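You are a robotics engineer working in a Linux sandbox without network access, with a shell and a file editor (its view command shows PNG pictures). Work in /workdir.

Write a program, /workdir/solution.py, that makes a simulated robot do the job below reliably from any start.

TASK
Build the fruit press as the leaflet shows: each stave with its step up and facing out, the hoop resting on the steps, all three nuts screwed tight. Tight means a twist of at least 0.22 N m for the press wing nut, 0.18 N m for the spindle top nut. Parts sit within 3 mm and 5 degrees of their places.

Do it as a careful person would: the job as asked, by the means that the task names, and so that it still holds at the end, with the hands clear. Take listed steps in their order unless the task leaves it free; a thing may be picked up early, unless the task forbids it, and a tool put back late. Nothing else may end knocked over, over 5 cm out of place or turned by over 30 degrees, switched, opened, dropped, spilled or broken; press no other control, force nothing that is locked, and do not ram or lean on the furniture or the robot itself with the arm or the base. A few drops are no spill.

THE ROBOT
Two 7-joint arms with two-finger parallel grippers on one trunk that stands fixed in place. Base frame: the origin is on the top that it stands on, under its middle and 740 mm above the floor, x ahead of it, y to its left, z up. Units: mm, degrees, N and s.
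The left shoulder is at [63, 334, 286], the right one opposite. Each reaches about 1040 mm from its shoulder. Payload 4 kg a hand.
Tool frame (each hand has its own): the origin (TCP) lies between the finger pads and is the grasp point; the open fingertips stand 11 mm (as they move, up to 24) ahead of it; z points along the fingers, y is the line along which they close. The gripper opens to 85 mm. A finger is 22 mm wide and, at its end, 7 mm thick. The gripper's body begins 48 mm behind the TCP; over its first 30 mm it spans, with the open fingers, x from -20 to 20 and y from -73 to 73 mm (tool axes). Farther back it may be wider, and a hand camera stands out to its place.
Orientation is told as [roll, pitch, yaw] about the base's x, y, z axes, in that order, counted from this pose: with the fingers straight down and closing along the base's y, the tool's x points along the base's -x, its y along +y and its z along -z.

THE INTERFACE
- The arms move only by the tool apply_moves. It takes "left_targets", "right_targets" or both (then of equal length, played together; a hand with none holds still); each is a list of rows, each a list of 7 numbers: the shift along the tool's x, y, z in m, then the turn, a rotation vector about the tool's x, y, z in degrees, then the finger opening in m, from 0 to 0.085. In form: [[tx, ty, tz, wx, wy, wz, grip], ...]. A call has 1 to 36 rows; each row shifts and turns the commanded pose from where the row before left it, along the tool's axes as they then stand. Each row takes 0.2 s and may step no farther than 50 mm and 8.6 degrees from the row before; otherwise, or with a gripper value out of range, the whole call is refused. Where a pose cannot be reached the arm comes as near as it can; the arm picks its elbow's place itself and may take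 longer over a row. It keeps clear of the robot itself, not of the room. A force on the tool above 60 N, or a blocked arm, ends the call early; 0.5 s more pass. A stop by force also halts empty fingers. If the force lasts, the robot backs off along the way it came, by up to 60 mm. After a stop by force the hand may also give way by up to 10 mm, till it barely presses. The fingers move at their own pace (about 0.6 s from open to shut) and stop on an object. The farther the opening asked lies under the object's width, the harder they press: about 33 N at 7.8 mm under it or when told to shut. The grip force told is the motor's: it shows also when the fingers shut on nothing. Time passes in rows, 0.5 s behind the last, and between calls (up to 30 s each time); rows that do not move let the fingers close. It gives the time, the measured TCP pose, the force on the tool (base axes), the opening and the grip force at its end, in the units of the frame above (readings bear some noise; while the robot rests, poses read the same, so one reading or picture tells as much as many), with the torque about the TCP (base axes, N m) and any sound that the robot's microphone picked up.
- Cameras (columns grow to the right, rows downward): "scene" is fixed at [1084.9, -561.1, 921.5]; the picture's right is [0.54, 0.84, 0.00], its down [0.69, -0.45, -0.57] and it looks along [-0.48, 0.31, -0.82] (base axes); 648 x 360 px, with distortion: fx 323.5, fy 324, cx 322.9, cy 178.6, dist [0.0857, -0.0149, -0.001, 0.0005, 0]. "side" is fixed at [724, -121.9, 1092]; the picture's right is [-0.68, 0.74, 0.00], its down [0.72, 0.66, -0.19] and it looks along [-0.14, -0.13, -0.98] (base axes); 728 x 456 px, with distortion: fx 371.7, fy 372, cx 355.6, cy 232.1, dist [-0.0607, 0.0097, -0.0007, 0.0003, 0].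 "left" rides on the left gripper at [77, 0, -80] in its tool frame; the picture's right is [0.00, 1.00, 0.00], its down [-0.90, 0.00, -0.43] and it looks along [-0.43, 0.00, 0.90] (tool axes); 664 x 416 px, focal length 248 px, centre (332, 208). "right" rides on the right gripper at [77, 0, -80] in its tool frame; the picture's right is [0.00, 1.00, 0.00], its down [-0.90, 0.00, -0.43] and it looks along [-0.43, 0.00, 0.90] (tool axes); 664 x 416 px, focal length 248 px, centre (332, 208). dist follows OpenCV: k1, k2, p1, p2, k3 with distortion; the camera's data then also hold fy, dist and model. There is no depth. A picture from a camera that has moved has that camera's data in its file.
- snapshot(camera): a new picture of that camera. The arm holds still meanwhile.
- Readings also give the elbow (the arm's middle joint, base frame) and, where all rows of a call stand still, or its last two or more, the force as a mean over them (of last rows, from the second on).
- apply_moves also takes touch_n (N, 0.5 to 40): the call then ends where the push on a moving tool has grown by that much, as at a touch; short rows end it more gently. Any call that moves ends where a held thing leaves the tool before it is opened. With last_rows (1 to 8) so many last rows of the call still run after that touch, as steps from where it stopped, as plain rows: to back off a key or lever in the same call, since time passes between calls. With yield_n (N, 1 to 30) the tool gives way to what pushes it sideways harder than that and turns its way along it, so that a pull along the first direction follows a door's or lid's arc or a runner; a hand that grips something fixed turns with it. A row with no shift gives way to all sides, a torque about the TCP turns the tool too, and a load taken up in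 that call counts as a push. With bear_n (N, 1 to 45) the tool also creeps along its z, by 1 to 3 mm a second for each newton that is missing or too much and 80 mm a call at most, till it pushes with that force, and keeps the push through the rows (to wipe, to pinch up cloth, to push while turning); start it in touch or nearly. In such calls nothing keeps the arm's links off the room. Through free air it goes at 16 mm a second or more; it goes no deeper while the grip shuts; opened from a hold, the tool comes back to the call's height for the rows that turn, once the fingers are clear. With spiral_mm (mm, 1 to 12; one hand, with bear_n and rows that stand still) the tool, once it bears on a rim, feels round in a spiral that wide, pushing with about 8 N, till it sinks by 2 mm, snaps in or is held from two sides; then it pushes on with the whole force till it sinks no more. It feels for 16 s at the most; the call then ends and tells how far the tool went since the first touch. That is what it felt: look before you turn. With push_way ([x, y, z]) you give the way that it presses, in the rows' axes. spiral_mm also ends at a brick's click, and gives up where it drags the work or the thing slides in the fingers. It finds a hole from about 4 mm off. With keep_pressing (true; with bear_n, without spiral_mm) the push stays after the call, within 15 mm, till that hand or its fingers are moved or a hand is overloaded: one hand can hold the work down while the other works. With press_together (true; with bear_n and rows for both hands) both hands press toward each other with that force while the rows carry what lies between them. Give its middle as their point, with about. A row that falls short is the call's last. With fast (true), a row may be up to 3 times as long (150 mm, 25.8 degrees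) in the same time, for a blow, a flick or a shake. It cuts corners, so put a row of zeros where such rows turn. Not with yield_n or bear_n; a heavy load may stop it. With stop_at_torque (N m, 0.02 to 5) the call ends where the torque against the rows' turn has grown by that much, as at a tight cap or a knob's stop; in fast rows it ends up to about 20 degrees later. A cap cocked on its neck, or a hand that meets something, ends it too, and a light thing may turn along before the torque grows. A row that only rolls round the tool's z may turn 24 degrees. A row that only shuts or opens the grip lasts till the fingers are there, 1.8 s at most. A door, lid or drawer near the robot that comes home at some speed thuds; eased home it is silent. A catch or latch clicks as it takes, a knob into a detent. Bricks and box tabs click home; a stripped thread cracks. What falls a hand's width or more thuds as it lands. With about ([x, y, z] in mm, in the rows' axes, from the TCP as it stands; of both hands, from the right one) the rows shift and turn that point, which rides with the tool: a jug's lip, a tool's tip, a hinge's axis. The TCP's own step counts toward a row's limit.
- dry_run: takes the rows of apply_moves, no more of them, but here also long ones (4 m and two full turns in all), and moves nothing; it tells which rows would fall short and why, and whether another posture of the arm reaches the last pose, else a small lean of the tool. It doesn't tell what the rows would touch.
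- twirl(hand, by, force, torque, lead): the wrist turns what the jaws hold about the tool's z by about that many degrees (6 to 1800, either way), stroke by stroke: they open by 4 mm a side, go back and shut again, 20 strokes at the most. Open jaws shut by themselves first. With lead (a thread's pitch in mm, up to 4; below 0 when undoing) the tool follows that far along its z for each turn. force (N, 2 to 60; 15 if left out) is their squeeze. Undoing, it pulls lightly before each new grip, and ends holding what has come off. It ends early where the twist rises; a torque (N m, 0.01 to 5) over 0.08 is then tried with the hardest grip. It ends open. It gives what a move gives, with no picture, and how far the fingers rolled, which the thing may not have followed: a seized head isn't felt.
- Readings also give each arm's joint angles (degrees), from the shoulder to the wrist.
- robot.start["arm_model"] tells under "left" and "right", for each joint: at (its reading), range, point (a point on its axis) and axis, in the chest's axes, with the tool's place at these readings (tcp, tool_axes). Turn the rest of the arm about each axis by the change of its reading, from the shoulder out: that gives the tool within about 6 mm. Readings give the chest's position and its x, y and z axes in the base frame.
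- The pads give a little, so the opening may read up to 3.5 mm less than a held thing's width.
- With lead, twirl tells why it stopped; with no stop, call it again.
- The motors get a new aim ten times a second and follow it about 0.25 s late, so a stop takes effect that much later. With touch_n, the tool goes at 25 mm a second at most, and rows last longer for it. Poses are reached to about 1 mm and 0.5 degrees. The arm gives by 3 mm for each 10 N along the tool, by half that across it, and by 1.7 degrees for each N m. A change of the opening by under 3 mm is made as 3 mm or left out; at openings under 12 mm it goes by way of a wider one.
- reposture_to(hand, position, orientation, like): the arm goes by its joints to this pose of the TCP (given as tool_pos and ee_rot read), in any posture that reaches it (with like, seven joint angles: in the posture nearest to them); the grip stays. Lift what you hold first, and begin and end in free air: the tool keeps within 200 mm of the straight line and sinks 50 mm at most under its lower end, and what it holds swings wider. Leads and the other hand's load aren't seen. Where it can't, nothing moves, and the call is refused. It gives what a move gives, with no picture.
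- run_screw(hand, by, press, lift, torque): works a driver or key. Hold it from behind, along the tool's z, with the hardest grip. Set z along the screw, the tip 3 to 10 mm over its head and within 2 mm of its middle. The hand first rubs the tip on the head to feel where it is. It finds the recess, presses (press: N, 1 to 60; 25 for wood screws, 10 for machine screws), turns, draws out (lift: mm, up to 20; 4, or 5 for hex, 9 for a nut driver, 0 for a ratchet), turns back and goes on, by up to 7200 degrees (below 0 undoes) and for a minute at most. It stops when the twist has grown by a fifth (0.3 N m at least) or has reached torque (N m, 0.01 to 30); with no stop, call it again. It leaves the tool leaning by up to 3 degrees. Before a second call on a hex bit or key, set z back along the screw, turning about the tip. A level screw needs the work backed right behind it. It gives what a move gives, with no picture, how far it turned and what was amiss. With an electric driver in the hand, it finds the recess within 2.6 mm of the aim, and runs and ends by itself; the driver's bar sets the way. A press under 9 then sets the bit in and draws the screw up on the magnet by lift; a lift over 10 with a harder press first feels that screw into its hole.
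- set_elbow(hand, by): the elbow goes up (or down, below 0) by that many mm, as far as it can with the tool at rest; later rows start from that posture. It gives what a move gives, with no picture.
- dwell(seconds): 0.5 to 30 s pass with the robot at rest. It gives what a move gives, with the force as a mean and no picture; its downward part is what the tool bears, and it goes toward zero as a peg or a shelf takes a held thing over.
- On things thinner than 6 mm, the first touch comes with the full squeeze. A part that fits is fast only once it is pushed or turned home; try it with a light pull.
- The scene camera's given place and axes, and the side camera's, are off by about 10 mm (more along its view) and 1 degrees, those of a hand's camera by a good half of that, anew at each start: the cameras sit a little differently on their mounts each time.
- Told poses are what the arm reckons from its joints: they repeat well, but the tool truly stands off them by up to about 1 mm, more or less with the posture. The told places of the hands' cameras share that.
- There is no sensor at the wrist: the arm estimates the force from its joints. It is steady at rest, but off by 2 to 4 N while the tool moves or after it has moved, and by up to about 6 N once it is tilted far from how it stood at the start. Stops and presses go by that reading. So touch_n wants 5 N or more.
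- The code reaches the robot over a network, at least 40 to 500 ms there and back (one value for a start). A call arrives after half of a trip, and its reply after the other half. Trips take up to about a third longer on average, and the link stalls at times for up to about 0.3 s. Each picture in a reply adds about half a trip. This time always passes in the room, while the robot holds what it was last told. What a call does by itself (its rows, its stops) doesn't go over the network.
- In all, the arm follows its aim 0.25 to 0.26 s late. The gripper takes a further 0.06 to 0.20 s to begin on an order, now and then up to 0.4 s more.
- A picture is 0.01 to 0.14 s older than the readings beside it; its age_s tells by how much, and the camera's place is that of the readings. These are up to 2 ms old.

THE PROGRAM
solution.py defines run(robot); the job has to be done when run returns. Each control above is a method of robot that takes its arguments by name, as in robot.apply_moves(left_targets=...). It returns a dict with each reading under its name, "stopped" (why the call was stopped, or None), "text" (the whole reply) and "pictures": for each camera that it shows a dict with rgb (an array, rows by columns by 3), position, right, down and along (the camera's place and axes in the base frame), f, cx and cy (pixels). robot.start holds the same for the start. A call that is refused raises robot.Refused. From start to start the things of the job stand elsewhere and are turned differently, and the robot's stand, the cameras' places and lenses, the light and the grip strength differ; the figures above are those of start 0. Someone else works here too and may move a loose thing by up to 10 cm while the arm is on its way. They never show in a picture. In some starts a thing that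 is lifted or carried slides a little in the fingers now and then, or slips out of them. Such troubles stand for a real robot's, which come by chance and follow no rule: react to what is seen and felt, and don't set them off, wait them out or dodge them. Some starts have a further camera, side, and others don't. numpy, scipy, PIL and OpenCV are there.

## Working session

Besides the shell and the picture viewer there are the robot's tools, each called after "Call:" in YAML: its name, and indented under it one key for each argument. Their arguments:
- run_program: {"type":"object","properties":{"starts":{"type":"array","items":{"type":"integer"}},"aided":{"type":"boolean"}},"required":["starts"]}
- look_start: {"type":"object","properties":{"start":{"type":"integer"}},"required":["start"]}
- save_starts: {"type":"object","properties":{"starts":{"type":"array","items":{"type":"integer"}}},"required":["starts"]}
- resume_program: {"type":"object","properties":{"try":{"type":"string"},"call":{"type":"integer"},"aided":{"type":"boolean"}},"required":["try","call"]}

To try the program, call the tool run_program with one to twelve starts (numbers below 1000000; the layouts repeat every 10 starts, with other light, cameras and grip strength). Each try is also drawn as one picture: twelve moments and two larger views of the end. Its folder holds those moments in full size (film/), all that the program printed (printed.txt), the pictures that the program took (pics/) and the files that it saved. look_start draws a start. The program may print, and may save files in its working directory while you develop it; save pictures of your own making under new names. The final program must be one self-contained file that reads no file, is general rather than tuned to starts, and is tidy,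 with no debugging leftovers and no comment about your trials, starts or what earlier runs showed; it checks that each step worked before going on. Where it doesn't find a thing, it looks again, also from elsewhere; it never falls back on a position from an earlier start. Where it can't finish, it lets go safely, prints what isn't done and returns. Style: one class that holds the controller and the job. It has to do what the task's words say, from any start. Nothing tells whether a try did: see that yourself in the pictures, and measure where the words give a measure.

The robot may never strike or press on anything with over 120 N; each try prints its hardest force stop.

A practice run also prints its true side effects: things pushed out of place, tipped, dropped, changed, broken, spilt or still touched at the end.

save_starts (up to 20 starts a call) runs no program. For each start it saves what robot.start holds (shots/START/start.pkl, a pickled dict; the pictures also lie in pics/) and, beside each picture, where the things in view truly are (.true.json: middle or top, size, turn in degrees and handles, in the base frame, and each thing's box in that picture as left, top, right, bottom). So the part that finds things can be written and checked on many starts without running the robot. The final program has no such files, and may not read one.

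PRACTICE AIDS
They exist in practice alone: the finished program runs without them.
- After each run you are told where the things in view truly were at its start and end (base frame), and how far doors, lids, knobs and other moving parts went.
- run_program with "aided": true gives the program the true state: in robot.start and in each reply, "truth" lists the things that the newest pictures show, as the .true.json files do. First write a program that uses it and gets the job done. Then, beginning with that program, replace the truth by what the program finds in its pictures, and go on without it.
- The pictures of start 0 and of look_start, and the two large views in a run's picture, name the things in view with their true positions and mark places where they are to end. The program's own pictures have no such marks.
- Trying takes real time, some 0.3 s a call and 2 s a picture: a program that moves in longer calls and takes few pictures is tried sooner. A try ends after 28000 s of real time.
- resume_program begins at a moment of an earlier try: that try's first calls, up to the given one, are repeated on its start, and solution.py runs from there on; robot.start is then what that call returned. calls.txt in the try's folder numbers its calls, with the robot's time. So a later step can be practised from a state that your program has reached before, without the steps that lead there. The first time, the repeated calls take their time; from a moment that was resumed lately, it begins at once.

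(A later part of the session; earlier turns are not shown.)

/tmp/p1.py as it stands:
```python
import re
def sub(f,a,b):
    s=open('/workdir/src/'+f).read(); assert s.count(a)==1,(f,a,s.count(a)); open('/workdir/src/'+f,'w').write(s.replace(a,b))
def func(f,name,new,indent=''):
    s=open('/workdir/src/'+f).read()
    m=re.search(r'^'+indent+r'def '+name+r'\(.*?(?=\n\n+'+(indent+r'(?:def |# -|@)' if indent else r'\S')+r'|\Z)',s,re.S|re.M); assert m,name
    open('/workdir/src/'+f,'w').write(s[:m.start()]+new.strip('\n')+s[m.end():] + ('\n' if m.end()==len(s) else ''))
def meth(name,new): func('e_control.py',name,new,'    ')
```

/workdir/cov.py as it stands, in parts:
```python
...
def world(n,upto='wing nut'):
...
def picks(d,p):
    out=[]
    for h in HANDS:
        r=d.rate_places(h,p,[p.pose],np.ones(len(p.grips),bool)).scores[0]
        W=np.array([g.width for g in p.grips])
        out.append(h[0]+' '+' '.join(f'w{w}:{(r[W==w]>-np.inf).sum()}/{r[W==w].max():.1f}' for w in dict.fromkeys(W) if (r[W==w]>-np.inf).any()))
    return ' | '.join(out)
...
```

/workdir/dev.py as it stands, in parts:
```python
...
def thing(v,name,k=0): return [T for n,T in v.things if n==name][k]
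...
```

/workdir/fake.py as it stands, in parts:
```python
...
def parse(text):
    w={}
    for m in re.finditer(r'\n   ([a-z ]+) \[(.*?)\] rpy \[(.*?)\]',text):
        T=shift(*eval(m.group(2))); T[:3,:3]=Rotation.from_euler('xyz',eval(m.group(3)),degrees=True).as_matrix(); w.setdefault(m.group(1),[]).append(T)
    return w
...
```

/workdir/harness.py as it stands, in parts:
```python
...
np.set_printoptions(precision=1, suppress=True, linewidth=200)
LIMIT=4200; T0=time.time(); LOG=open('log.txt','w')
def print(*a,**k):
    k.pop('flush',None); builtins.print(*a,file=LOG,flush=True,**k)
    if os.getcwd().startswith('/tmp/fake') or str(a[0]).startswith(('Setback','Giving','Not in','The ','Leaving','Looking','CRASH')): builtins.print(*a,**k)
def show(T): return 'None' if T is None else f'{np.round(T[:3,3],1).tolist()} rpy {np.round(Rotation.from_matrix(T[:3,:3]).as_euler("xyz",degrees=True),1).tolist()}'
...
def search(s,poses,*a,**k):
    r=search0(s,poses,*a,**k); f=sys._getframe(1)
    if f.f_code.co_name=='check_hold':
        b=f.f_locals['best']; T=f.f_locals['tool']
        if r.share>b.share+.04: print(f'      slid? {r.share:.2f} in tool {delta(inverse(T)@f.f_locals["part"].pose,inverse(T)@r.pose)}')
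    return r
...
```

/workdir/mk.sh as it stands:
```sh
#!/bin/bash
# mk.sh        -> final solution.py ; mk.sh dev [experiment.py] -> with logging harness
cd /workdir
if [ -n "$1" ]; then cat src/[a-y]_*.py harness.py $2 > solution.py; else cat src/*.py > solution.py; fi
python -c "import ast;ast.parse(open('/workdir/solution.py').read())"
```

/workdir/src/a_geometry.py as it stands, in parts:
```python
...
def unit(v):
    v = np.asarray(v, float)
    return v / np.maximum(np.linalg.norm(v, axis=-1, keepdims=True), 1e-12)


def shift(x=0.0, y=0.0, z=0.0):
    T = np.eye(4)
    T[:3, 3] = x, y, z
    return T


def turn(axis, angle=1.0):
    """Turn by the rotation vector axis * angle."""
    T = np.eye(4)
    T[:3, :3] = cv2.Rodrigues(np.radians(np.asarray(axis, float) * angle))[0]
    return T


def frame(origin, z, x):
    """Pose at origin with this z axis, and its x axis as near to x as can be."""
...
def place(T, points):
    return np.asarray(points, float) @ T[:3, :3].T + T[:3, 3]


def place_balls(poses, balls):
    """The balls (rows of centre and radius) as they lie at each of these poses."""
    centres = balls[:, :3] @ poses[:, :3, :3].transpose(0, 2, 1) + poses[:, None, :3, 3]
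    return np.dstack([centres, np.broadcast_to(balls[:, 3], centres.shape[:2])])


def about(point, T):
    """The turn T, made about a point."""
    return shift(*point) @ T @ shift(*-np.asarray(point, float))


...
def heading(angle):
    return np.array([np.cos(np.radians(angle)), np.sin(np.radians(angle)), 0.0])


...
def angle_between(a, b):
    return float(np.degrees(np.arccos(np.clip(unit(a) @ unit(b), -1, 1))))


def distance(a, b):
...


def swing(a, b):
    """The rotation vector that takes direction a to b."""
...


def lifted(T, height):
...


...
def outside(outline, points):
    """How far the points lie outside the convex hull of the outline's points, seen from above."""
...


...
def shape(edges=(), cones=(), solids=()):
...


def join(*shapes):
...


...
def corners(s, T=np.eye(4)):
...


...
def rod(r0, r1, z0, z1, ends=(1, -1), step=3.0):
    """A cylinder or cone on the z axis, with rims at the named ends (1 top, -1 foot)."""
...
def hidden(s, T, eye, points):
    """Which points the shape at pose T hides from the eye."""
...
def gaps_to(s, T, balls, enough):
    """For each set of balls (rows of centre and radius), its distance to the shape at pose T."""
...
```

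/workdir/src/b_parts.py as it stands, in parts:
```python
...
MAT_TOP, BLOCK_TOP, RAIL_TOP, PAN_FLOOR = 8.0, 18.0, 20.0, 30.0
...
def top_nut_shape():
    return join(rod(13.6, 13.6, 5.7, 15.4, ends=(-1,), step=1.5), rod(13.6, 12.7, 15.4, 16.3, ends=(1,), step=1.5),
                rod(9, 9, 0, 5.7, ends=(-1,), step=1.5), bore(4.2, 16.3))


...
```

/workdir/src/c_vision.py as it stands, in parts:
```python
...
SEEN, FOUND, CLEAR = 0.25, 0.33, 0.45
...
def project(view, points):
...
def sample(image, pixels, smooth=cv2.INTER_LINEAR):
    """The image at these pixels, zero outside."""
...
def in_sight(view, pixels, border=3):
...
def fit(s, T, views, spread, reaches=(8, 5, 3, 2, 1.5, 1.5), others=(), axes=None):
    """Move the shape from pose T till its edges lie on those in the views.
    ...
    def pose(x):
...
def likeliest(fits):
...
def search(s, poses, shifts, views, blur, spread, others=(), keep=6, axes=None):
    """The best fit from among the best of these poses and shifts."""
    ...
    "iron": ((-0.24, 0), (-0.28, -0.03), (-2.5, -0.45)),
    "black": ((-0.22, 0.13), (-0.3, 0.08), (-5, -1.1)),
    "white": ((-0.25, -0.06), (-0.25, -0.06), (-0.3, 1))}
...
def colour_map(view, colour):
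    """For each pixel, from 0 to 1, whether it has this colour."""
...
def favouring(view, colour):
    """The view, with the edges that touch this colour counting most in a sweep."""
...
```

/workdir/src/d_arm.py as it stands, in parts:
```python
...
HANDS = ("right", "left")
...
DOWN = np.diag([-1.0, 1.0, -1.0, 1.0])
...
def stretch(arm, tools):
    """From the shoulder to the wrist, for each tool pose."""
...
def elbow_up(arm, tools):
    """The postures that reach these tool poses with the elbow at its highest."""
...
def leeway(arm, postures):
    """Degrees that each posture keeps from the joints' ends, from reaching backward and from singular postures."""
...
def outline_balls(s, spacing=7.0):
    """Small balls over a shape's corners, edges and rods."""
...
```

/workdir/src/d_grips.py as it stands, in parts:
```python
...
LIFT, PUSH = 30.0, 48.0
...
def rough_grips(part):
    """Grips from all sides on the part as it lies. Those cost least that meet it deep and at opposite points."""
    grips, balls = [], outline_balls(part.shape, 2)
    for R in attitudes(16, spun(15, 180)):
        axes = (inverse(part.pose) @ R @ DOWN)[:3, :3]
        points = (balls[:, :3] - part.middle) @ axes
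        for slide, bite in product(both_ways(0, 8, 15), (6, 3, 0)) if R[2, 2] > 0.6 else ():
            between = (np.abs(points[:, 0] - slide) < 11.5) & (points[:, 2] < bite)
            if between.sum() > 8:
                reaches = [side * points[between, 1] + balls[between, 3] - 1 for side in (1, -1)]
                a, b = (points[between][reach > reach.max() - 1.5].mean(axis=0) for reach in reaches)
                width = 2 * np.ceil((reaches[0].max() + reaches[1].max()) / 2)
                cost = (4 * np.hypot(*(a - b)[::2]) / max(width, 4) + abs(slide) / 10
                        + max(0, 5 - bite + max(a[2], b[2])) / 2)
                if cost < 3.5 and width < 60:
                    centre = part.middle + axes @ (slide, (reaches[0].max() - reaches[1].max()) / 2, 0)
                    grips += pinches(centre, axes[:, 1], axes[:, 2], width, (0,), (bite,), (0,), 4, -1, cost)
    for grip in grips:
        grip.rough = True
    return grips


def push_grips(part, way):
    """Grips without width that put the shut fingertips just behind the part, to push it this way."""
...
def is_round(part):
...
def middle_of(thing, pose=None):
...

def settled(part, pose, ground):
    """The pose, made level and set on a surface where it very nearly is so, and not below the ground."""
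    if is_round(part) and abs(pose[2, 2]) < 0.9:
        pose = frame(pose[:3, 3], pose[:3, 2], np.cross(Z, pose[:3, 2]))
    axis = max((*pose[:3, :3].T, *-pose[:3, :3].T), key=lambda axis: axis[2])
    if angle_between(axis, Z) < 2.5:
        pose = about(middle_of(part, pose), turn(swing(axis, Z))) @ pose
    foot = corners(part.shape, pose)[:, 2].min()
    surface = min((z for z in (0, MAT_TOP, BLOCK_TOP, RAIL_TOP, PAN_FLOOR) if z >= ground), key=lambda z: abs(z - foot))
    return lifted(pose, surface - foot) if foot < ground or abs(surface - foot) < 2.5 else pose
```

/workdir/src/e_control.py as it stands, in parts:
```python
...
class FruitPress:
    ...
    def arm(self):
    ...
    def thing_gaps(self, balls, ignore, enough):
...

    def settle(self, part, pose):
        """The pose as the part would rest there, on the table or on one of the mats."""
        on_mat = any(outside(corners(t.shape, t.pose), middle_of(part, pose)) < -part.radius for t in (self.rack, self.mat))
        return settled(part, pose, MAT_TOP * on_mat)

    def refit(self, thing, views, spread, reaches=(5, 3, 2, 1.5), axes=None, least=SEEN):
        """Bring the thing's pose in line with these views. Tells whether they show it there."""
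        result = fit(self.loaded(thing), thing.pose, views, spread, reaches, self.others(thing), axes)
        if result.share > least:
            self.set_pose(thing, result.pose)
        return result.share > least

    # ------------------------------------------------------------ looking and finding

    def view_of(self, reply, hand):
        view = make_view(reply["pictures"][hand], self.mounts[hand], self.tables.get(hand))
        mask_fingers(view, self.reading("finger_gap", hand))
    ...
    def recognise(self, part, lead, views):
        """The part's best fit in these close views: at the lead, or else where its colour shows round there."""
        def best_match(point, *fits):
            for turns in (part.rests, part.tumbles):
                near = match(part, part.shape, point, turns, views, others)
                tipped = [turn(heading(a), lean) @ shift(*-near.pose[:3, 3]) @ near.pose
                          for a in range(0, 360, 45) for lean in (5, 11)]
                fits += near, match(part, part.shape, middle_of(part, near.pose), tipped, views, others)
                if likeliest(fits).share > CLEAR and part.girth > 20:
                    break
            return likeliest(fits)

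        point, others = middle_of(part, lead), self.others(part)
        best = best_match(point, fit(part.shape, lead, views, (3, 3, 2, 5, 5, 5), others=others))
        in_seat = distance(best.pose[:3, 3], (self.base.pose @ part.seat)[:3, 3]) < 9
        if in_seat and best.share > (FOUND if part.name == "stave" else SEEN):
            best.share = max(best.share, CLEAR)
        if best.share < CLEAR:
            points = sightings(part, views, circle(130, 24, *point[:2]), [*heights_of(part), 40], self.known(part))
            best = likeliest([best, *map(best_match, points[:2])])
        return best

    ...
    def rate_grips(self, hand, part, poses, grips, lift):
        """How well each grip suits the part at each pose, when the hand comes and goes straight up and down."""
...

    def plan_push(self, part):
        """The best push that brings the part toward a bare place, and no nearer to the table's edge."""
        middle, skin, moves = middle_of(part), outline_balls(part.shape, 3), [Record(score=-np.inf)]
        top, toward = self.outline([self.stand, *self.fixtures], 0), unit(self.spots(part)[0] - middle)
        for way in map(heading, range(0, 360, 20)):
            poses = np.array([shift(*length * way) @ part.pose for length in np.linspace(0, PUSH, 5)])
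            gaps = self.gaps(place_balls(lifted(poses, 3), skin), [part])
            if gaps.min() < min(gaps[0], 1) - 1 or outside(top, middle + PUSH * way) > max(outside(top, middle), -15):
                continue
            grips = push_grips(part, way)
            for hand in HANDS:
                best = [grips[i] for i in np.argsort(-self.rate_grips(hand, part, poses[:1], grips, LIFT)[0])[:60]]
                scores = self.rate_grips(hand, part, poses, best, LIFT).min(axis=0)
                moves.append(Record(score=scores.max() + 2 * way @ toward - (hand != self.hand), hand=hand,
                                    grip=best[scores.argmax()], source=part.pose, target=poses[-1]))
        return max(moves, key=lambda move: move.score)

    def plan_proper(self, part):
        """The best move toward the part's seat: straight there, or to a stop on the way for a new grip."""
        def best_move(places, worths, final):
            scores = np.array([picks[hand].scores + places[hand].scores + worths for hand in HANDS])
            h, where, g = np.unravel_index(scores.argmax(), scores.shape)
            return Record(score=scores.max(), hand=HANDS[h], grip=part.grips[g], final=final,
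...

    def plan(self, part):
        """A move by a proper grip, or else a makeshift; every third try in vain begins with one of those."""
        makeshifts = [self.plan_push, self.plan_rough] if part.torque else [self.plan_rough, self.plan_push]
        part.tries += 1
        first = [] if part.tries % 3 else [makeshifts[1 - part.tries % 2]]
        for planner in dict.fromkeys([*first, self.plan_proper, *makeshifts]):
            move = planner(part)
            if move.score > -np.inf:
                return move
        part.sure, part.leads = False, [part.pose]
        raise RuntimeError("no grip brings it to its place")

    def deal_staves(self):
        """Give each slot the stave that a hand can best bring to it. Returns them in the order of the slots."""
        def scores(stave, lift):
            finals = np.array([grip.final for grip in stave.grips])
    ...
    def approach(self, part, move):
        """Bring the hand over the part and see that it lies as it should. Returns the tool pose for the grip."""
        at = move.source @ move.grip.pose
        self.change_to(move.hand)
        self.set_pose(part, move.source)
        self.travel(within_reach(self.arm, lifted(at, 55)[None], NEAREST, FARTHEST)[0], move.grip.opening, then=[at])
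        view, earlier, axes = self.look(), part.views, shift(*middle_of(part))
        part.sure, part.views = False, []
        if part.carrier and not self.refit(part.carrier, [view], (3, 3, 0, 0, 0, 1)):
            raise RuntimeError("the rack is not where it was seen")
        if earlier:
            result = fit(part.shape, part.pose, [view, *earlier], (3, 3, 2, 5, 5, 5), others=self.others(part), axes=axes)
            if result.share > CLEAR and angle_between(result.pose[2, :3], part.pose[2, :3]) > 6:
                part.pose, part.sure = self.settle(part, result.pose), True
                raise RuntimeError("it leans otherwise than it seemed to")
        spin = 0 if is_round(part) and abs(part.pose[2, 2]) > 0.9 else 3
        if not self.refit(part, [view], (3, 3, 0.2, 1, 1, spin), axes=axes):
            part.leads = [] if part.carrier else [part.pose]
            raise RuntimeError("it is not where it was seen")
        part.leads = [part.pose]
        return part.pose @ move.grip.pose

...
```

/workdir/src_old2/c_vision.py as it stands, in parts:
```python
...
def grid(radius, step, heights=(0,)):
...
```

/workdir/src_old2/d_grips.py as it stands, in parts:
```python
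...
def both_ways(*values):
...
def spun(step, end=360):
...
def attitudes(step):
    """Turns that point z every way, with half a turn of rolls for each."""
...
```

```bash
cd /workdir; export OMP_NUM_THREADS=1; cat > /tmp/e1.py <<'EOF'
exec(open('/tmp/p1.py').read())
sub('b_parts.py','''    return join(rod(13.6, 13.6, 5.7, 15.4, ends=(-1,), step=1.5), rod(13.6, 12.7, 15.4, 16.3, ends=(1,), step=1.5),''',
'''    return join(rod(13.6, 13.6, 5.7, 15.4, step=1.5), rod(13.6, 12.7, 15.4, 16.3, ends=(1,), step=1.5),''')
sub('c_vision.py','((-0.22, 0.13), (-0.3, 0.08), (-5, -1.1))','((-0.16, 0.2), (-0.3, 0.06), (-5, -1.0))')
EOF
python /tmp/e1.py; sed -i "s/f.f_locals\['best'\]/f.f_locals['kept']/; s/LIMIT=4200/LIMIT=7500/" harness.py; ./mk.sh dev; cat fake.py; cat > t51.py <<'EOF'
from cov import *
import time
d=world(2,'top nut'); p=d.upper_parts[-1]
for txt in ['[983.7, -215.1, 7.0] rpy [48.0, 0.0, 89.3]','[1002.3, -189.7, 7.0] rpy [48.1, 0.0, 106.3]']:
  p.pose=parse('\n   a '+txt)['a'][0]; builtins.print(txt,picks(d,p))
  for f in (d.plan_proper,d.plan_rough,d.plan_push):
    t=time.time(); m=f(p); builtins.print(f.__name__,m.score,f'{time.time()-t:.1f}s')
    if m.score>-np.inf: builtins.print(m.hand,show(m.source@m.grip.pose@DOWN),show(m.target))
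EOF
python t51.py
```

```text
"""kinematics-only stand-in for the robot with perfect sight, to catch mistakes before a try"""
import sys, pickle, os, re, numpy as np
os.makedirs('/tmp/fake',exist_ok=True); os.chdir('/tmp/fake')
sys.path.insert(0,'/workdir'); import solution as S
from solution import *
class Fake:
    Refused=ValueError; width=20
    def __init__(s,n):
        s.start=pickle.load(open(f'/workdir/shots/{n}/start.pkl','rb')); s.r=dict(s.start)
        s.arm={h:S.make_arm(s.start,h) for h in S.HANDS}; s.q={h:np.array(s.start[h+'_joint angles']) for h in S.HANDS}
        s.T={h:S.arm_chain(s.arm[h],s.q[h][None])[0][0] for h in S.HANDS}; s.t=0
    def reply(s,text=''):
        r=dict(s.r); r['text']=text; r['clock']=round(s.t,1); r['stopped']=None
        for h in S.HANDS:
            T=S.arm_chain(s.arm[h],s.q[h][None])[0][0]; r[h+'_tool_pos']=T[:3,3].tolist(); r[h+'_joint angles']=s.q[h].tolist()
            r[h+'_ee_rot']=Rotation.from_matrix((T@S.DOWN)[:3,:3]).as_euler('xyz',degrees=True).tolist()
        return r
    def apply_moves(s,**k):
        for h in S.HANDS:
            rows=k.get(h+'_targets',[]); assert len(rows)<=36
            for r in rows:
                assert np.linalg.norm(r[:3])<=.05 and (np.linalg.norm(r[3:6])<=8.6 or (abs(r[5])<=24 and np.abs(r[:5]).max()<1e-6)) and 0<=r[6]<=.085,r
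                s.T[h]=s.T[h]@S.shift(*np.array(r[:3])*1000)@S.turn(r[3:6]); s.q[h]=S.follow(s.arm[h],s.q[h][None],s.T[h][None],3)[0]; on=r[6]*1000<s.width-3
                s.r[h+'_finger_gap']=s.width if on else r[6]*1000; s.r[h+'_finger_force']=33 if on else 0; s.t+=.2
                if S.leeway(s.arm[h],s.q[h][None])[0]<0: print('   !! leeway',s.q[h])
        s.t+=.7; return s.reply()
    def twirl(s,**k): return s.reply('rose to the torque asked for')
    def reposture_to(s,hand,position,orientation,like):
        s.T[hand]=S.shift(*position)@S.turn(S.Z,orientation[2])@S.turn(S.Y,orientation[1])@S.turn(S.X,orientation[0])@S.DOWN; s.q[hand]=S.follow(s.arm[hand],np.array([like]),s.T[hand][None],6)[0]; return s.reply()
    def snapshot(s,camera):
        P=dict(s.start['pictures'][camera])
        C=s.T[camera]@S.CAMERA; P.update(position=C[:3,3],right=C[:3,0],down=C[:3,1],along=C[:3,2],rgb=P['rgb']*0)
        return {'pictures':{camera:P},'text':'','stopped':None}
class Seer(Dev):
    def calibrate(s,views): s.place_all(s.fixtures)
    def find_fixtures(s,views,*a): pass
    def find_parts(s,views,*a):
        if s.ring.pose is None: s.place_all([p for p in s.parts if not p.carrier])
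    def place_all(s,things):
        for t in things:
            s.set_pose(t,s.world[t.name].pop(0)); t.leads=[t.pose]
    def grasp(s,at,grip): s.robot.width=grip.width; return super().grasp(at,grip)
    def set_fingers(s,o):
        r=super().set_fingers(o); return r
    def let_go(s,*a): super().let_go(*a); s.robot.width=0
    def land(s,b): s.slide(s.carry_to(lifted(s.base.pose@b,7))); return True
    def wedge_tight(s,nut): s.robot.width=27; return super().wedge_tight(nut)
    def screw(s,nut): super().screw(nut); s.robot.width=0
def fit(s,T,*a,**k): return Record(pose=T,share=.6,count=100)
def match(thing,s,point,*a): return Record(pose=thing.pose,share=.1,count=100)
def search(s,poses,*a): return Record(pose=poses[0],share=.1,count=100)
S.fit,S.match,S.search=fit,match,search
def parse(text):
    w={}
    for m in re.finditer(r'\n   ([a-z ]+) \[(.*?)\] rpy \[(.*?)\]',text):
        T=shift(*eval(m.group(2))); T[:3,:3]=Rotation.from_euler('xyz',eval(m.group(3)),degrees=True).as_matrix(); w.setdefault(m.group(1),[]).append(T)
    return w
if __name__=='__main__':
    n=int(sys.argv[1]); d=Seer(Fake(n)); d.world=parse(open(f'/workdir/worlds/{n}.txt').read()); d.build()
[983.7, -215.1, 7.0] rpy [48.0, 0.0, 89.3] r w27:2/-4.5 | l 
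plan_proper -32.77107804332983 47.0s
right [978.4, -227.0, 30.4] rpy [-39.6, 54.4, 166.5] [465.2, 50.5, 13.6] rpy [-150.0, 90.0, 0.0]
plan_rough -1.4726555532561594 2.3s
right [985.6, -221.0, 32.0] rpy [16.0, -45.9, 4.6] [465.3, 58.7, 12.7] rpy [48.0, 0.0, -0.7]
plan_push -6.39070395234868 0.4s
right [972.0, -242.4, 34.5] rpy [0.0, -48.0, 24.5] [992.0, -167.8, 7.0] rpy [48.0, 0.0, 89.3]
[1002.3, -189.7, 7.0] rpy [48.1, 0.0, 106.3] r  | l 
plan_proper -inf 0.0s
plan_rough -inf 2.4s
plan_push -inf 0.3s
```

```bash
cd /workdir; export OMP_NUM_THREADS=1; cat > t52.py <<'EOF'
from cov import *
d=world(2,'top nut'); arm=d.arms['right']; P=builtins.print
P(arm.points[1],arm.wrist)
for dist in (900,930,950,970,990,1010):
  out=[]
  for tilt in (32,40,44,48,52,56,60,64,68,72):
    best=-99
    for az in (0,10,20,30):
      z=np.sin(np.radians(tilt))*heading(8+az)-np.cos(np.radians(tilt))*Z
      T=frame(arm.points[1]*(1,1,0)+dist*heading(8)+14*Z-16*z,z,Z)
      Ts=np.array([T,lifted(T,30),lifted(T,55)])
      sp=np.linalg.norm(stretch(arm,Ts),axis=1).max(); q=elbow_up(arm,Ts); f=leeway(arm,q).min() if sp<733 else -50
      if f>best: best=f; b=(az,sp,q[:,5].min(),q[:,3].min())
    out.append(f'{tilt}:{best:.0f}(az{b[0]} {b[1]:.0f} J6 {b[2]:.0f})' if best>-50 else '')
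  P(dist,*out)
EOF
python t52.py
```

```text
[  60.3 -335.4  285.7] [  -0.     0.2 -309.5]
900 32:5(az0 730 J6 48) 40:22(az20 708 J6 36) 44:18(az30 714 J6 42) 48:24(az30 703 J6 38) 52:23(az30 694 J6 35) 56:23(az30 686 J6 35) 60:24(az30 680 J6 36) 64:26(az30 676 J6 38) 68:29(az30 673 J6 41) 72:32(az30 673 J6 44)
930  40:13(az0 722 J6 35) 44:15(az10 709 J6 27) 48:18(az20 710 J6 30) 52:14(az20 698 J6 26) 56:17(az30 715 J6 38) 60:21(az30 709 J6 37) 64:24(az30 704 J6 38) 68:25(az30 702 J6 40) 72:25(az30 701 J6 42)
950   44:10(az0 725 J6 32) 48:13(az10 715 J6 25) 52:15(az20 718 J6 30) 56:14(az20 708 J6 26) 60:13(az20 700 J6 25) 64:14(az20 695 J6 26) 68:16(az20 691 J6 28) 72:20(az20 689 J6 32)
970    48:4(az0 730 J6 29) 52:11(az10 722 J6 23) 56:6(az20 728 J6 30) 60:14(az20 720 J6 26) 64:14(az20 714 J6 26) 68:15(az20 710 J6 27) 72:18(az20 708 J6 30)
990      56:4(az0 726 J6 16) 60:3(az10 722 J6 15) 64:1(az10 715 J6 13) 68:4(az20 730 J6 27) 72:7(az10 708 J6 19)
1010        64:-6(az0 729 J6 6) 68:2(az10 730 J6 14) 72:3(az10 728 J6 15)
```

```bash
cd /workdir; for s in 51; do echo "## $s"; grep -n "==== \(wing\|top\|bar\|end\)\|PLAN \(wing\|top\)\|EXAMINED \(wing\|top\)\|Setback\|LANDED" runs/022_start$s/log.txt | cut -c1-230 | awk '/==== wing/{f=1} f' | head -80; done; cat sum22.py
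```

```text
## 51
761:==== wing nut: call 354, t693.9, real 1268 s, cpu 128 s, 226 MB
772:EXAMINED wing nut True [351.9, -392.1, 8.6] rpy [90.0, 18.4, -149.5]
773:PLAN wing nut right final False score -25.9 w11 grip [-11.7, 24.8, 5.5] rpy [-90.0, 0.0, 40.0] tilt 22->40 to [364.5, -260.0, 26.3] rpy [90.0, 0.0, 89.8] 73.4s
803:EXAMINED wing nut True [366.3, -259.2, 26.6] rpy [86.7, 10.6, 75.4]
804:PLAN wing nut right final False score -5.2 w42 grip [0.0, 14.1, 27.3] rpy [0.0, 50.0, 90.0] tilt 38->50 to [441.1, 35.4, 0.0] rpy [0.0, 0.0, 30.0] 26.8s
814:Setback with the wing nut: the fingers did not get hold of it.
825:EXAMINED wing nut True [368.4, -263.4, 27.4] rpy [-111.0, -1.0, -61.9]
826:PLAN wing nut left final False score -17.9 w42 grip [0.0, 12.6, 10.9] rpy [180.0, -70.0, 90.0] tilt 1->20 to [260.0, -191.2, 26.3] rpy [90.0, 0.0, 89.6] 45.1s
857:EXAMINED wing nut True [259.5, -188.9, 23.4] rpy [90.3, 15.7, 90.3]
858:PLAN wing nut left final False score -11.6 w42 grip [0.0, 19.6, 19.0] rpy [0.0, 80.0, 90.0] tilt 19->62 to [381.1, 55.4, 2.7] rpy [18.0, 0.0, 90.0] 27.5s
875:Setback with the wing nut: found no clear way for the hand.
894:EXAMINED wing nut True [261.2, -188.7, 23.2] rpy [88.7, 12.4, 89.8]
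895:PLAN wing nut left final False score -10.4 w42 grip [0.0, -18.1, 18.7] rpy [0.0, 80.0, -90.0] tilt 15->62 to [341.1, 55.4, 2.7] rpy [-18.0, 0.0, 180.0] 19.7s
926:EXAMINED wing nut True [338.9, 60.4, 0.0] rpy [-0.0, 0.0, -1.0]
927:PLAN wing nut left final True score 2.6 w42 grip [0.0, 0.0, 28.9] rpy [0.0, 0.0, -90.0] tilt 0->0 to [479.2, -168.7, 186.0] rpy [0.0, 0.0, -57.2] 5.2s
951:LANDED wing nut True calls 2 [-0.0, -0.6, 6.8] [-0.0, 0.2, 0.2]
995:EXAMINED wing nut True [477.2, -167.6, 188.3] rpy [0.0, -0.0, -17.5]
1028:==== wing nut: call 530, t1211.5, real 2329 s, cpu 291 s, 249 MB
1040:EXAMINED wing nut True [202.5, -235.4, 16.6] rpy [-90.1, -18.8, 13.7]
1041:PLAN wing nut left final PUSH score 0.0 w0 grip [-12.3, -27.5, 14.9] rpy [90.2, -76.4, 18.5] tilt 0->0 to [250.5, -235.4, 16.6] rpy [-90.1, -18.8, 13.7] 11.5s
1061:EXAMINED wing nut True [245.2, -235.8, 17.0] rpy [-89.7, -20.4, 12.9]
1062:PLAN wing nut left final PUSH score -0.7 w0 grip [-23.7, -28.2, 17.5] rpy [-89.7, -13.0, -159.6] tilt 0->0 to [293.2, -235.8, 17.0] rpy [-89.7, -20.4, 12.9] 25.5s
1082:EXAMINED wing nut True [289.4, -237.4, 16.8] rpy [-90.3, -19.5, 9.7]
1083:PLAN wing nut left final PUSH score -0.5 w0 grip [-12.1, -27.6, 13.4] rpy [91.9, -80.4, 17.6] tilt 0->0 to [337.4, -237.4, 16.8] rpy [-90.3, -19.5, 9.7] 11.8s
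1103:EXAMINED wing nut True [332.4, -237.5, 16.6] rpy [89.5, 18.7, -170.7]
1104:PLAN wing nut left final PUSH score 0.0 w0 grip [22.3, 27.5, 10.1] rpy [-112.8, -69.4, 17.5] tilt 24->24 to [380.4, -237.5, 16.6] rpy [89.5, 18.7, -170.7] 27.7s
1124:EXAMINED wing nut True [375.7, -232.8, 16.6] rpy [89.6, 19.1, -151.7]
1125:PLAN wing nut left final False score -30.6 w11 grip [-2.3, 27.3, 5.5] rpy [90.0, 0.0, 170.0] tilt 29->10 to [321.8, -187.8, 26.3] rpy [90.0, 0.0, -90.2] 31.4s
1155:EXAMINED wing nut True [321.5, -188.5, 22.9] rpy [89.2, 13.2, -89.2]
1156:PLAN wing nut left final False score -14.3 w42 grip [0.0, 19.6, 19.0] rpy [0.0, 80.0, 90.0] tilt 16->62 to [379.9, 57.2, 2.7] rpy [18.0, 0.0, 150.0] 15.2s
1166:Setback with the wing nut: it did not come up with the hand.
1179:EXAMINED wing nut True [317.3, -188.0, 26.3] rpy [-104.7, -6.9, 104.0]
1180:PLAN wing nut left final False score -17.2 w42 grip [0.0, -19.6, 19.0] rpy [0.0, 80.0, -90.0] tilt 26->62 to [379.9, 57.2, 2.7] rpy [-18.0, 0.0, -30.0] 19.2s
1210:EXAMINED wing nut True [378.7, 56.6, 0.0] rpy [-0.0, 0.0, 149.5]
1211:PLAN wing nut right final True score -0.4 w42 grip [0.0, 0.0, 28.9] rpy [0.0, 0.0, -90.0] tilt 0->0 to [641.8, -158.8, 186.0] rpy [0.0, 0.0, 2.8] 2.5s
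1237:LANDED wing nut True calls 2 [-0.4, -0.4, 7.8] [0.1, -0.2, 0.1]
1277:==== bar: call 684, t1708.8, real 3319 s, cpu 445 s, 254 MB
1563:==== top nut: call 818, t1914.1, real 4013 s, cpu 474 s, 254 MB
1574:EXAMINED top nut True [971.2, -356.9, 8.4] rpy [2.9, -0.6, -0.2]
1575:PLAN top nut right final False score -6.2 w27 grip [-12.5, 0.0, 25.8] rpy [0.0, 60.0, 180.0] tilt 62->60 to [421.5, 38.5, 0.0] rpy [0.0, 0.0, -60.0] 5.0s
1612:EXAMINED top nut True [423.6, 39.4, 0.0] rpy [-0.0, 0.0, 0.1]
1613:PLAN top nut right final True score 4.7 w27 grip [0.0, 0.0, 29.0] rpy [0.0, 0.0, 180.0] tilt 0->0 to [561.5, -161.5, 242.5] rpy [0.0, 0.0, 0.2] 8.1s
1646:LANDED top nut True calls 6 [0.6, -1.4, 2.6] [-0.3, -0.1, 0.0]
1683:==== end 2040.4 real 4219 cpu 498
import re,sys
t=open('/tmp/a.txt').read()+open('/tmp/b.txt').read()
for blk in t.split('START ')[1:]:
    print(blk.split('\n')[0],re.search(r'time (\d+)',blk).group(1),'s')
    d={}
    for m in re.finditer(r'match (\w+( nut)?) near .*?t ([\d.]+) n\d+ \[(.*?)\] rpy \[(.*?)\]',blk): d.setdefault(m.group(1),[]).append((float(m.group(3)),m.group(4),m.group(5)))
    for k,v in d.items():
        if len(sys.argv)>1 and k not in sys.argv[1:]: continue
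        v=sorted(set(v),reverse=True); f=lambda s:[round(float(x)) for x in s.split(',')]
        print('   ',k,*[f'{a} {f(b)} {f(c)} |' for a,b,c in v[:2 if k=='wing nut' else 1]],[a for a,_,_ in v[2 if k=='wing nut' else 1:]])
```

```bash
cd /workdir; export OMP_NUM_THREADS=1; cat > /tmp/e2.py <<'EOF'
exec(open('/tmp/p1.py').read())
# tint and credence
func('c_vision.py','match','''
def tint(thing, pose, views, others):
    """How much of the thing at this pose has its colour, in the view that shows that best."""
    points = np.vstack([(solid + solid.mean(axis=0)) / 2 for solid in thing.shape.solids])
    points, shares = place(pose, points[np.linalg.norm(points - thing.middle, axis=1) < thing.girth]), []
    for view in views:
        pixels = project(view, points)
        free = np.all([in_sight(view, pixels), *(~hidden(s, T, view.pose[:3, 3], points) for s, T in others)], axis=0)
        if free.sum() > 3:
            shares.append(sample(colour_map(view, thing.colour), pixels[free]).mean())
    return max(shares, default=1.0)


def pixel_size(views, point):
    return np.median([distance(view.pose[:3, 3], point) / view.focal[0] for view in views])


def weighed(part, result, views, others):
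    """The fit, counting less where the part would be sunk in others, afloat, or, if it is small, off its colour."""
    core = np.array([[(*place(result.pose, solid.mean(axis=0)), 0) for solid in part.shape.solids]])
    skin = place_balls(result.pose[None], outline_balls(part.shape))
    depth = -min([core[0, :, 2].min(), *(gaps_to(s, T, core, 1)[0] for s, T in others)])
    afloat = min([skin[0, :, 2].min(), *(gaps_to(s, T, skin, 30)[0] for s, T in others)])
    belief = 1 - max(depth, afloat / 2 - 2 * pixel_size(views, result.pose[:3, 3])) / 12
    if part.girth < 20:
        belief = min(belief, 3 * tint(part, result.pose, views, others))
    return Record(pose=result.pose, share=result.share * np.clip(belief, 0.4, 1), count=result.count)


def match(thing, s, point, turns, views, others):
    """The best fit of the thing's shape s, in one of these turns, with the middle of its colour near the point."""
    views = [view for view in views if in_sight(view, project(view, point + grid(thing.girth, thing.girth))).any()]
    poses = [shift(*point) @ R @ shift(*-thing.middle) for R in turns]
    if not views:
        return Record(pose=poses[0], share=0.0, count=0)
    pixel = pixel_size(views, point)
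    doubt = max(0.4 * thing.girth, thing.slack) + 4 * pixel + 3
    blur = int(np.clip(round(max(doubt / 7, thing.radius / 20) / pixel), 2, 4))
    step = 1.6 * blur * pixel
    if thing.tumbles:
        shifts, spread = grid(doubt, step, both_ways(0, max(1.5 * step, 0.3 * thing.girth))), (4, 4, 4, 8, 8, 8)
    else:
        poses, shifts, spread = [lifted(T, -T[2, 3]) for T in poses], grid(thing.girth, step), (9, 9, 0, 0, 0, 4)
    best = search(s, poses, shifts, [favouring(view, thing.colour) for view in views], blur, spread, others)
    rivals = [fit(s, best.pose @ T, views, spread, (3, 2, 1.5), others, shift(*point)) for T in thing.lookalikes]
    best = likeliest([best, *rivals])
    return weighed(thing, best, views, others) if thing.tumbles else best
''')
sub('e_control.py','''        best = best_match(point, fit(part.shape, lead, views, (3, 3, 2, 5, 5, 5), others=others))
''','''        at_lead = fit(part.shape, lead, views, (3, 3, 2, 5, 5, 5), others=others)
        best = best_match(point, weighed(part, at_lead, views, others))
''')
# settle
s=open('/workdir/src/d_grips.py').read(); s=s[:s.index('\n\ndef settled(')]; open('/workdir/src/d_grips.py','w').write(s)
meth('settle','''
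    def settle(self, part, pose):
        """The pose, made level and set on what lies beneath where it very nearly is so, and not below the ground."""
        middle, axis = middle_of(part, pose), max((*pose[:3, :3].T, *-pose[:3, :3].T), key=lambda axis: axis[2])
        if angle_between(axis, Z) < 2.5:
            pose = about(middle, turn(swing(axis, Z))) @ pose
        points = corners(part.shape, pose)
        foot = points[:, 2].min()
        on_mat = any(outside(corners(mat.shape, mat.pose), middle) < -part.radius for mat in (self.rack, self.mat))
        ground = MAT_TOP * on_mat
        for z in (ground, MAT_TOP, BLOCK_TOP, PAN_FLOOR):
            feet = np.array([[(x, y, z, 0) for x, y, height in points if height < foot + 1]])
            if foot < ground or abs(foot - z) < 2.5 and abs(self.gaps(feet, self.parts)[0]) < 0.3:
                return lifted(pose, z - foot)
        return pose
''')
meth('plan','''
    def plan(self, part):
        """A move by a proper grip, or else a makeshift; every third try in vain begins with one of those."""
        if is_round(part) and abs(part.pose[2, 2]) < 0.9:
            part.pose = self.settle(part, frame(part.pose[:3, 3], part.pose[:3, 2], np.cross(Z, part.pose[:3, 2])))
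        makeshifts = [self.plan_rough, self.plan_push]
        part.tries += 1
        first = [] if part.tries % 3 else [makeshifts[1 - part.tries % 2]]
        for planner in dict.fromkeys([*first, self.plan_proper, *makeshifts]):
            move = planner(part)
            if move.score > -np.inf:
                return move
        part.sure, part.leads = False, [part.pose]
        raise RuntimeError("no grip brings it to its place")
''')
sub('e_control.py','''            if result.share > CLEAR and angle_between(result.pose[2, :3], part.pose[2, :3]) > 6:
                part.pose, part.sure = self.settle(part, result.pose), True
                raise RuntimeError("it leans otherwise than it seemed to")
''','''            if result.share > CLEAR:
                part.pose = self.settle(part, result.pose)
                part.sure = angle_between(part.pose[2, :3], move.source[2, :3]) > 6
            if part.sure:
                raise RuntimeError("it leans otherwise than it seemed to")
''')
# spots and pushes
meth('spots','''
    def rate_spots(self, part, points):
        """How far each point on the table lies from tall things, and from where each arm works at ease."""
        balls = np.array([[(x, y, z, 0) for z in (30, 60, 120)] for x, y, _ in points])
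        spans = np.array([np.linalg.norm(points[:, :2] - arm.points[1, :2], axis=1) for arm in self.arms.values()])
        return self.thing_gaps(balls, [part], 130), np.maximum(np.abs(spans - 480) - 60, 0)

    def spots(self, part):
        """Bare places amid the things on the table, where a part can be set down and gripped anew."""
        outline = np.vstack([(0, 0), self.outline([self.rack, self.mat, self.leaflet], 0)])
        points = grid(450, 20) + self.base.pose[:3, 3]
        points = points[outside(outline, points) < -15]
        room, unease = self.rate_spots(part, points, (4, 60, 120))
        merit = np.where(room > part.radius + 12, room, -np.inf) - np.linalg.norm(points - part.pose[:3, 3], axis=1) / 50
        return points[list({int((merit - 0.4 * u).argmax()) for u in (*unease, unease.max(axis=0))})]
''')
sub('e_control.py','def rate_spots(self, part, points):','def rate_spots(self, part, points, heights):')
sub('e_control.py','''"""How far each point on the table lies from tall things, and from where each arm works at ease."""
        balls = np.array([[(x, y, z, 0) for z in (30, 60, 120)] for x, y, _ in points])''','''"""How far each point lies from the things at these heights, and from where each arm works at ease."""
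        balls = np.array([[(x, y, z, 0) for z in heights] for x, y, _ in points])''')
meth('plan_push','''
    def plan_push(self, part):
        """The best push that brings the part away from tall things, into reach, and no nearer to the table's edge."""
        middle, skin, moves = middle_of(part), outline_balls(part.shape, 3), [Record(score=-np.inf)]
        top = self.outline([self.stand, *self.fixtures], 0)
        for way in map(heading, range(0, 360, 20)):
            poses = np.array([shift(*length * way) @ part.pose for length in np.linspace(0, PUSH, 5)])
            ends = np.array([middle, middle + (PUSH + part.radius / 2) * way])
            gaps = self.gaps(place_balls(lifted(poses, 3), skin), [part])
            room, unease = self.rate_spots(part, ends, (30, 60, 120))
            gain = np.diff(np.minimum(room, 60) - 0.4 * unease.min(axis=0))[0]
            if gain < -5 or gaps.min() < min(gaps[0], 1) - 1 or np.diff(np.maximum(outside(top, ends), -15)) > 0:
                continue
            grips = push_grips(part, way)
            for hand in HANDS:
                best = [grips[i] for i in np.argsort(-self.rate_grips(hand, part, poses[:1], grips, LIFT)[0])[:60]]
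                scores = self.rate_grips(hand, part, poses, best, LIFT).min(axis=0)
                merit = gain / 8 + way @ unit(self.spots(part)[0] - middle) - (hand != self.hand)
                moves.append(Record(score=scores.max() + merit, hand=hand, grip=best[scores.argmax()],
                                    source=part.pose, target=poses[-1]))
        return max(moves, key=lambda move: move.score)
''')
sub('e_control.py','''        top = self.outline([self.stand, *self.fixtures], 0)
        for way in''','''        top, toward = self.outline([self.stand, *self.fixtures], 0), unit(self.spots(part)[0] - middle)
        for way in''')
sub('e_control.py','way @ unit(self.spots(part)[0] - middle) - (hand','way @ toward - (hand')
sub('d_grips.py','''    for R in attitudes(16, spun(15, 180)):
        axes = (inverse''','''    for R in attitudes(10, spun(15, 180)):
        axes = (inverse''')
sub('d_grips.py','(6, 3, 0)) if R[2, 2] > 0.6 else ():','(6, 3, 0)) if R[2, 2] > 0.45 else ():')
EOF
python /tmp/e2.py; ./mk.sh dev; cat > t53.py <<'EOF'
from cov import *
import time
def test(n,upto,k,txts,fs=('plan_proper','plan_rough','plan_push')):
  d=world(n,upto); p=d.upper_parts[k]
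  for txt in txts:
    p.pose=d.settle(p,parse('\n   a '+txt)['a'][0]); builtins.print(n,txt,'->',show(p.pose),picks(d,p))
    for f in fs:
      t=time.time(); m=getattr(d,f)(p); builtins.print('   ',f,round(m.score,1),f'{time.time()-t:.1f}s',*([m.hand,f'w{m.grip.width}',show(m.source@m.grip.pose@DOWN),show(m.target)] if m.score>-np.inf else []),flush=True)
if __name__=='__main__':
  fs=('plan_rough','plan_push')
  if sys.argv[1]=='a':
    test(2,'top nut',-1,['[983.7, -215.1, 7.0] rpy [48.0, 0.0, 89.3]','[1002.3, -189.7, 7.0] rpy [48.1, 0.0, 106.3]'],fs)
    test(8,'wing nut',4,['[398.9, -140.6, 17.1] rpy [-100.7, -40.6, -150.7]','[428.3, -177.4, 5.2] rpy [15.7, -33.2, 159.2]','[424.5, -206.0, 5.0] rpy [15.2, -32.2, -150.8]'],fs)
  else:
    test(1,'wing nut',4,['[202.5, -235.4, 16.6] rpy [-90.1, -18.8, 13.7]','[289.4, -237.4, 16.8] rpy [-90.3, -19.5, 9.7]'],fs)
    test(5,'wing nut',3,['[136.7, -339.6, 16.8] rpy [90.1, -7.2, 81.9]','[122, -360, 8.6] rpy [89.9, -19.4, 32.8]'],fs)
    test(2,'wing nut',3,['[112.0, -265.2, 8.6] rpy [89.8, -19.0, -10.1]'],fs)
EOF
(python t53.py a > /tmp/a.txt 2>&1 &  python t53.py b > /tmp/b.txt 2>&1; wait); cat /tmp/a.txt /tmp/b.txt
```

```text
2 [983.7, -215.1, 7.0] rpy [48.0, 0.0, 89.3] -> [983.7, -215.1, 6.7] rpy [48.0, 0.0, 89.3] r  | l 
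    plan_rough -1.6 5.4s right w28.0 [985.0, -221.2, 31.4] rpy [-17.1, 47.7, -176.9] [465.3, 58.7, 12.7] rpy [48.0, 0.0, -0.7]
    plan_push -7.3 0.4s right w0 [972.0, -242.4, 34.2] rpy [0.0, -48.0, 24.5] [992.0, -167.8, 6.7] rpy [48.0, 0.0, 89.3]
2 [1002.3, -189.7, 7.0] rpy [48.1, 0.0, 106.3] -> [1002.3, -189.7, 6.7] rpy [48.1, 0.0, 106.3] r  | l 
    plan_rough -2.1 5.1s right w28.0 [1001.3, -195.1, 29.7] rpy [-24.1, 56.8, -176.3] [462.9, 58.4, 12.7] rpy [48.1, 0.0, 16.3]
    plan_push -inf 0.3s
8 [398.9, -140.6, 17.1] rpy [-100.7, -40.6, -150.7] -> [398.9, -140.6, 17.1] rpy [-100.7, -40.6, -150.7] r  | l w11.0:2/-7.3
    plan_rough 0.7 17.6s right w22.0 [403.8, -142.7, 35.9] rpy [-5.4, -19.3, -104.1] [386.7, 61.4, 18.1] rpy [-100.7, -40.6, -150.7]
    plan_push -6.5 4.7s right w0 [403.6, -109.0, 31.5] rpy [38.1, -31.7, -162.6] [407.2, -187.9, 17.1] rpy [-100.7, -40.6, -150.7]
8 [428.3, -177.4, 5.2] rpy [15.7, -33.2, 159.2] -> [428.3, -177.4, 5.2] rpy [15.7, -33.2, 159.2] r  | l 
    plan_rough -2.4 13.1s right w12.0 [415.9, -166.1, 32.6] rpy [-14.4, -14.0, -13.2] [424.6, 51.5, 11.2] rpy [15.7, -33.2, 159.2]
    plan_push -inf 10.6s
8 [424.5, -206.0, 5.0] rpy [15.2, -32.2, -150.8] -> [424.5, -206.0, 5.0] rpy [15.2, -32.2, -150.8] r  | l 
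    plan_rough -0.7 13.4s left w14.0 [418.9, -207.5, 37.0] rpy [9.7, 2.6, -14.8] [431.6, 46.5, 6.0] rpy [15.2, -32.2, -105.8]
    plan_push -1.4 3.9s right w0 [424.4, -225.8, 29.9] rpy [17.5, -16.7, -77.6] [416.2, -158.7, 5.0] rpy [15.2, -32.2, -150.8]
1 [202.5, -235.4, 16.6] rpy [-90.1, -18.8, 13.7] -> [202.5, -235.4, 16.7] rpy [-90.1, -18.8, 13.7] r  | l 
    plan_rough -3.3 10.1s right w14.0 [206.3, -227.6, 42.7] rpy [17.1, -47.7, 157.4] [384.2, 62.9, 9.7] rpy [-90.1, -18.8, 148.7]
    plan_push -inf 12.7s
1 [289.4, -237.4, 16.8] rpy [-90.3, -19.5, 9.7] -> [289.4, -237.4, 16.8] rpy [-90.3, -19.5, 9.7] r  | l 
    plan_rough -0.4 12.3s right w20.0 [294.8, -229.7, 44.6] rpy [-8.5, -28.9, -92.8] [380.7, 44.5, 9.8] rpy [-90.3, -19.5, 9.7]
    plan_push -1.3 1.9s right w0 [321.7, -231.9, 37.9] rpy [17.5, -16.7, 162.4] [244.3, -221.0, 16.8] rpy [-90.3, -19.5, 9.7]
5 [136.7, -339.6, 16.8] rpy [90.1, -7.2, 81.9] -> [136.7, -339.6, 16.7] rpy [90.1, -7.2, 81.9] r w42.0:2/-3.6 | l 
    plan_rough -1.0 8.3s right w22.0 [150.5, -331.9, 41.0] rpy [17.1, -47.7, -176.9] [349.3, 41.1, 9.7] rpy [90.1, -7.2, 171.9]
    plan_push 1.6 1.8s right w0 [160.1, -377.5, 36.0] rpy [38.1, -31.7, 66.5] [128.4, -292.3, 16.7] rpy [90.1, -7.2, 81.9]
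5 [122, -360, 8.6] rpy [89.9, -19.4, 32.8] -> [122.0, -360.0, 8.7] rpy [89.9, -19.4, 32.8] r  | l 
    plan_rough -3.8 8.8s right w22.0 [136.2, -371.7, 35.8] rpy [0.0, -50.0, 141.4] [356.1, 42.6, 9.7] rpy [89.9, -19.4, -147.2]
    plan_push -inf 0.1s
2 [112.0, -265.2, 8.6] rpy [89.8, -19.0, -10.1] -> [112.0, -265.2, 8.6] rpy [89.8, -19.0, -10.1] r  | l 
    plan_rough -3.1 9.9s right w14.0 [121.3, -265.9, 33.6] rpy [30.8, -41.6, 138.1] [457.0, 44.8, 9.6] rpy [89.8, -19.0, 124.9]
    plan_push 0.7 5.4s right w0 [141.2, -295.3, 35.0] rpy [-38.1, 31.7, -48.0] [88.0, -223.6, 8.6] rpy [89.8, -19.0, -10.1]
```

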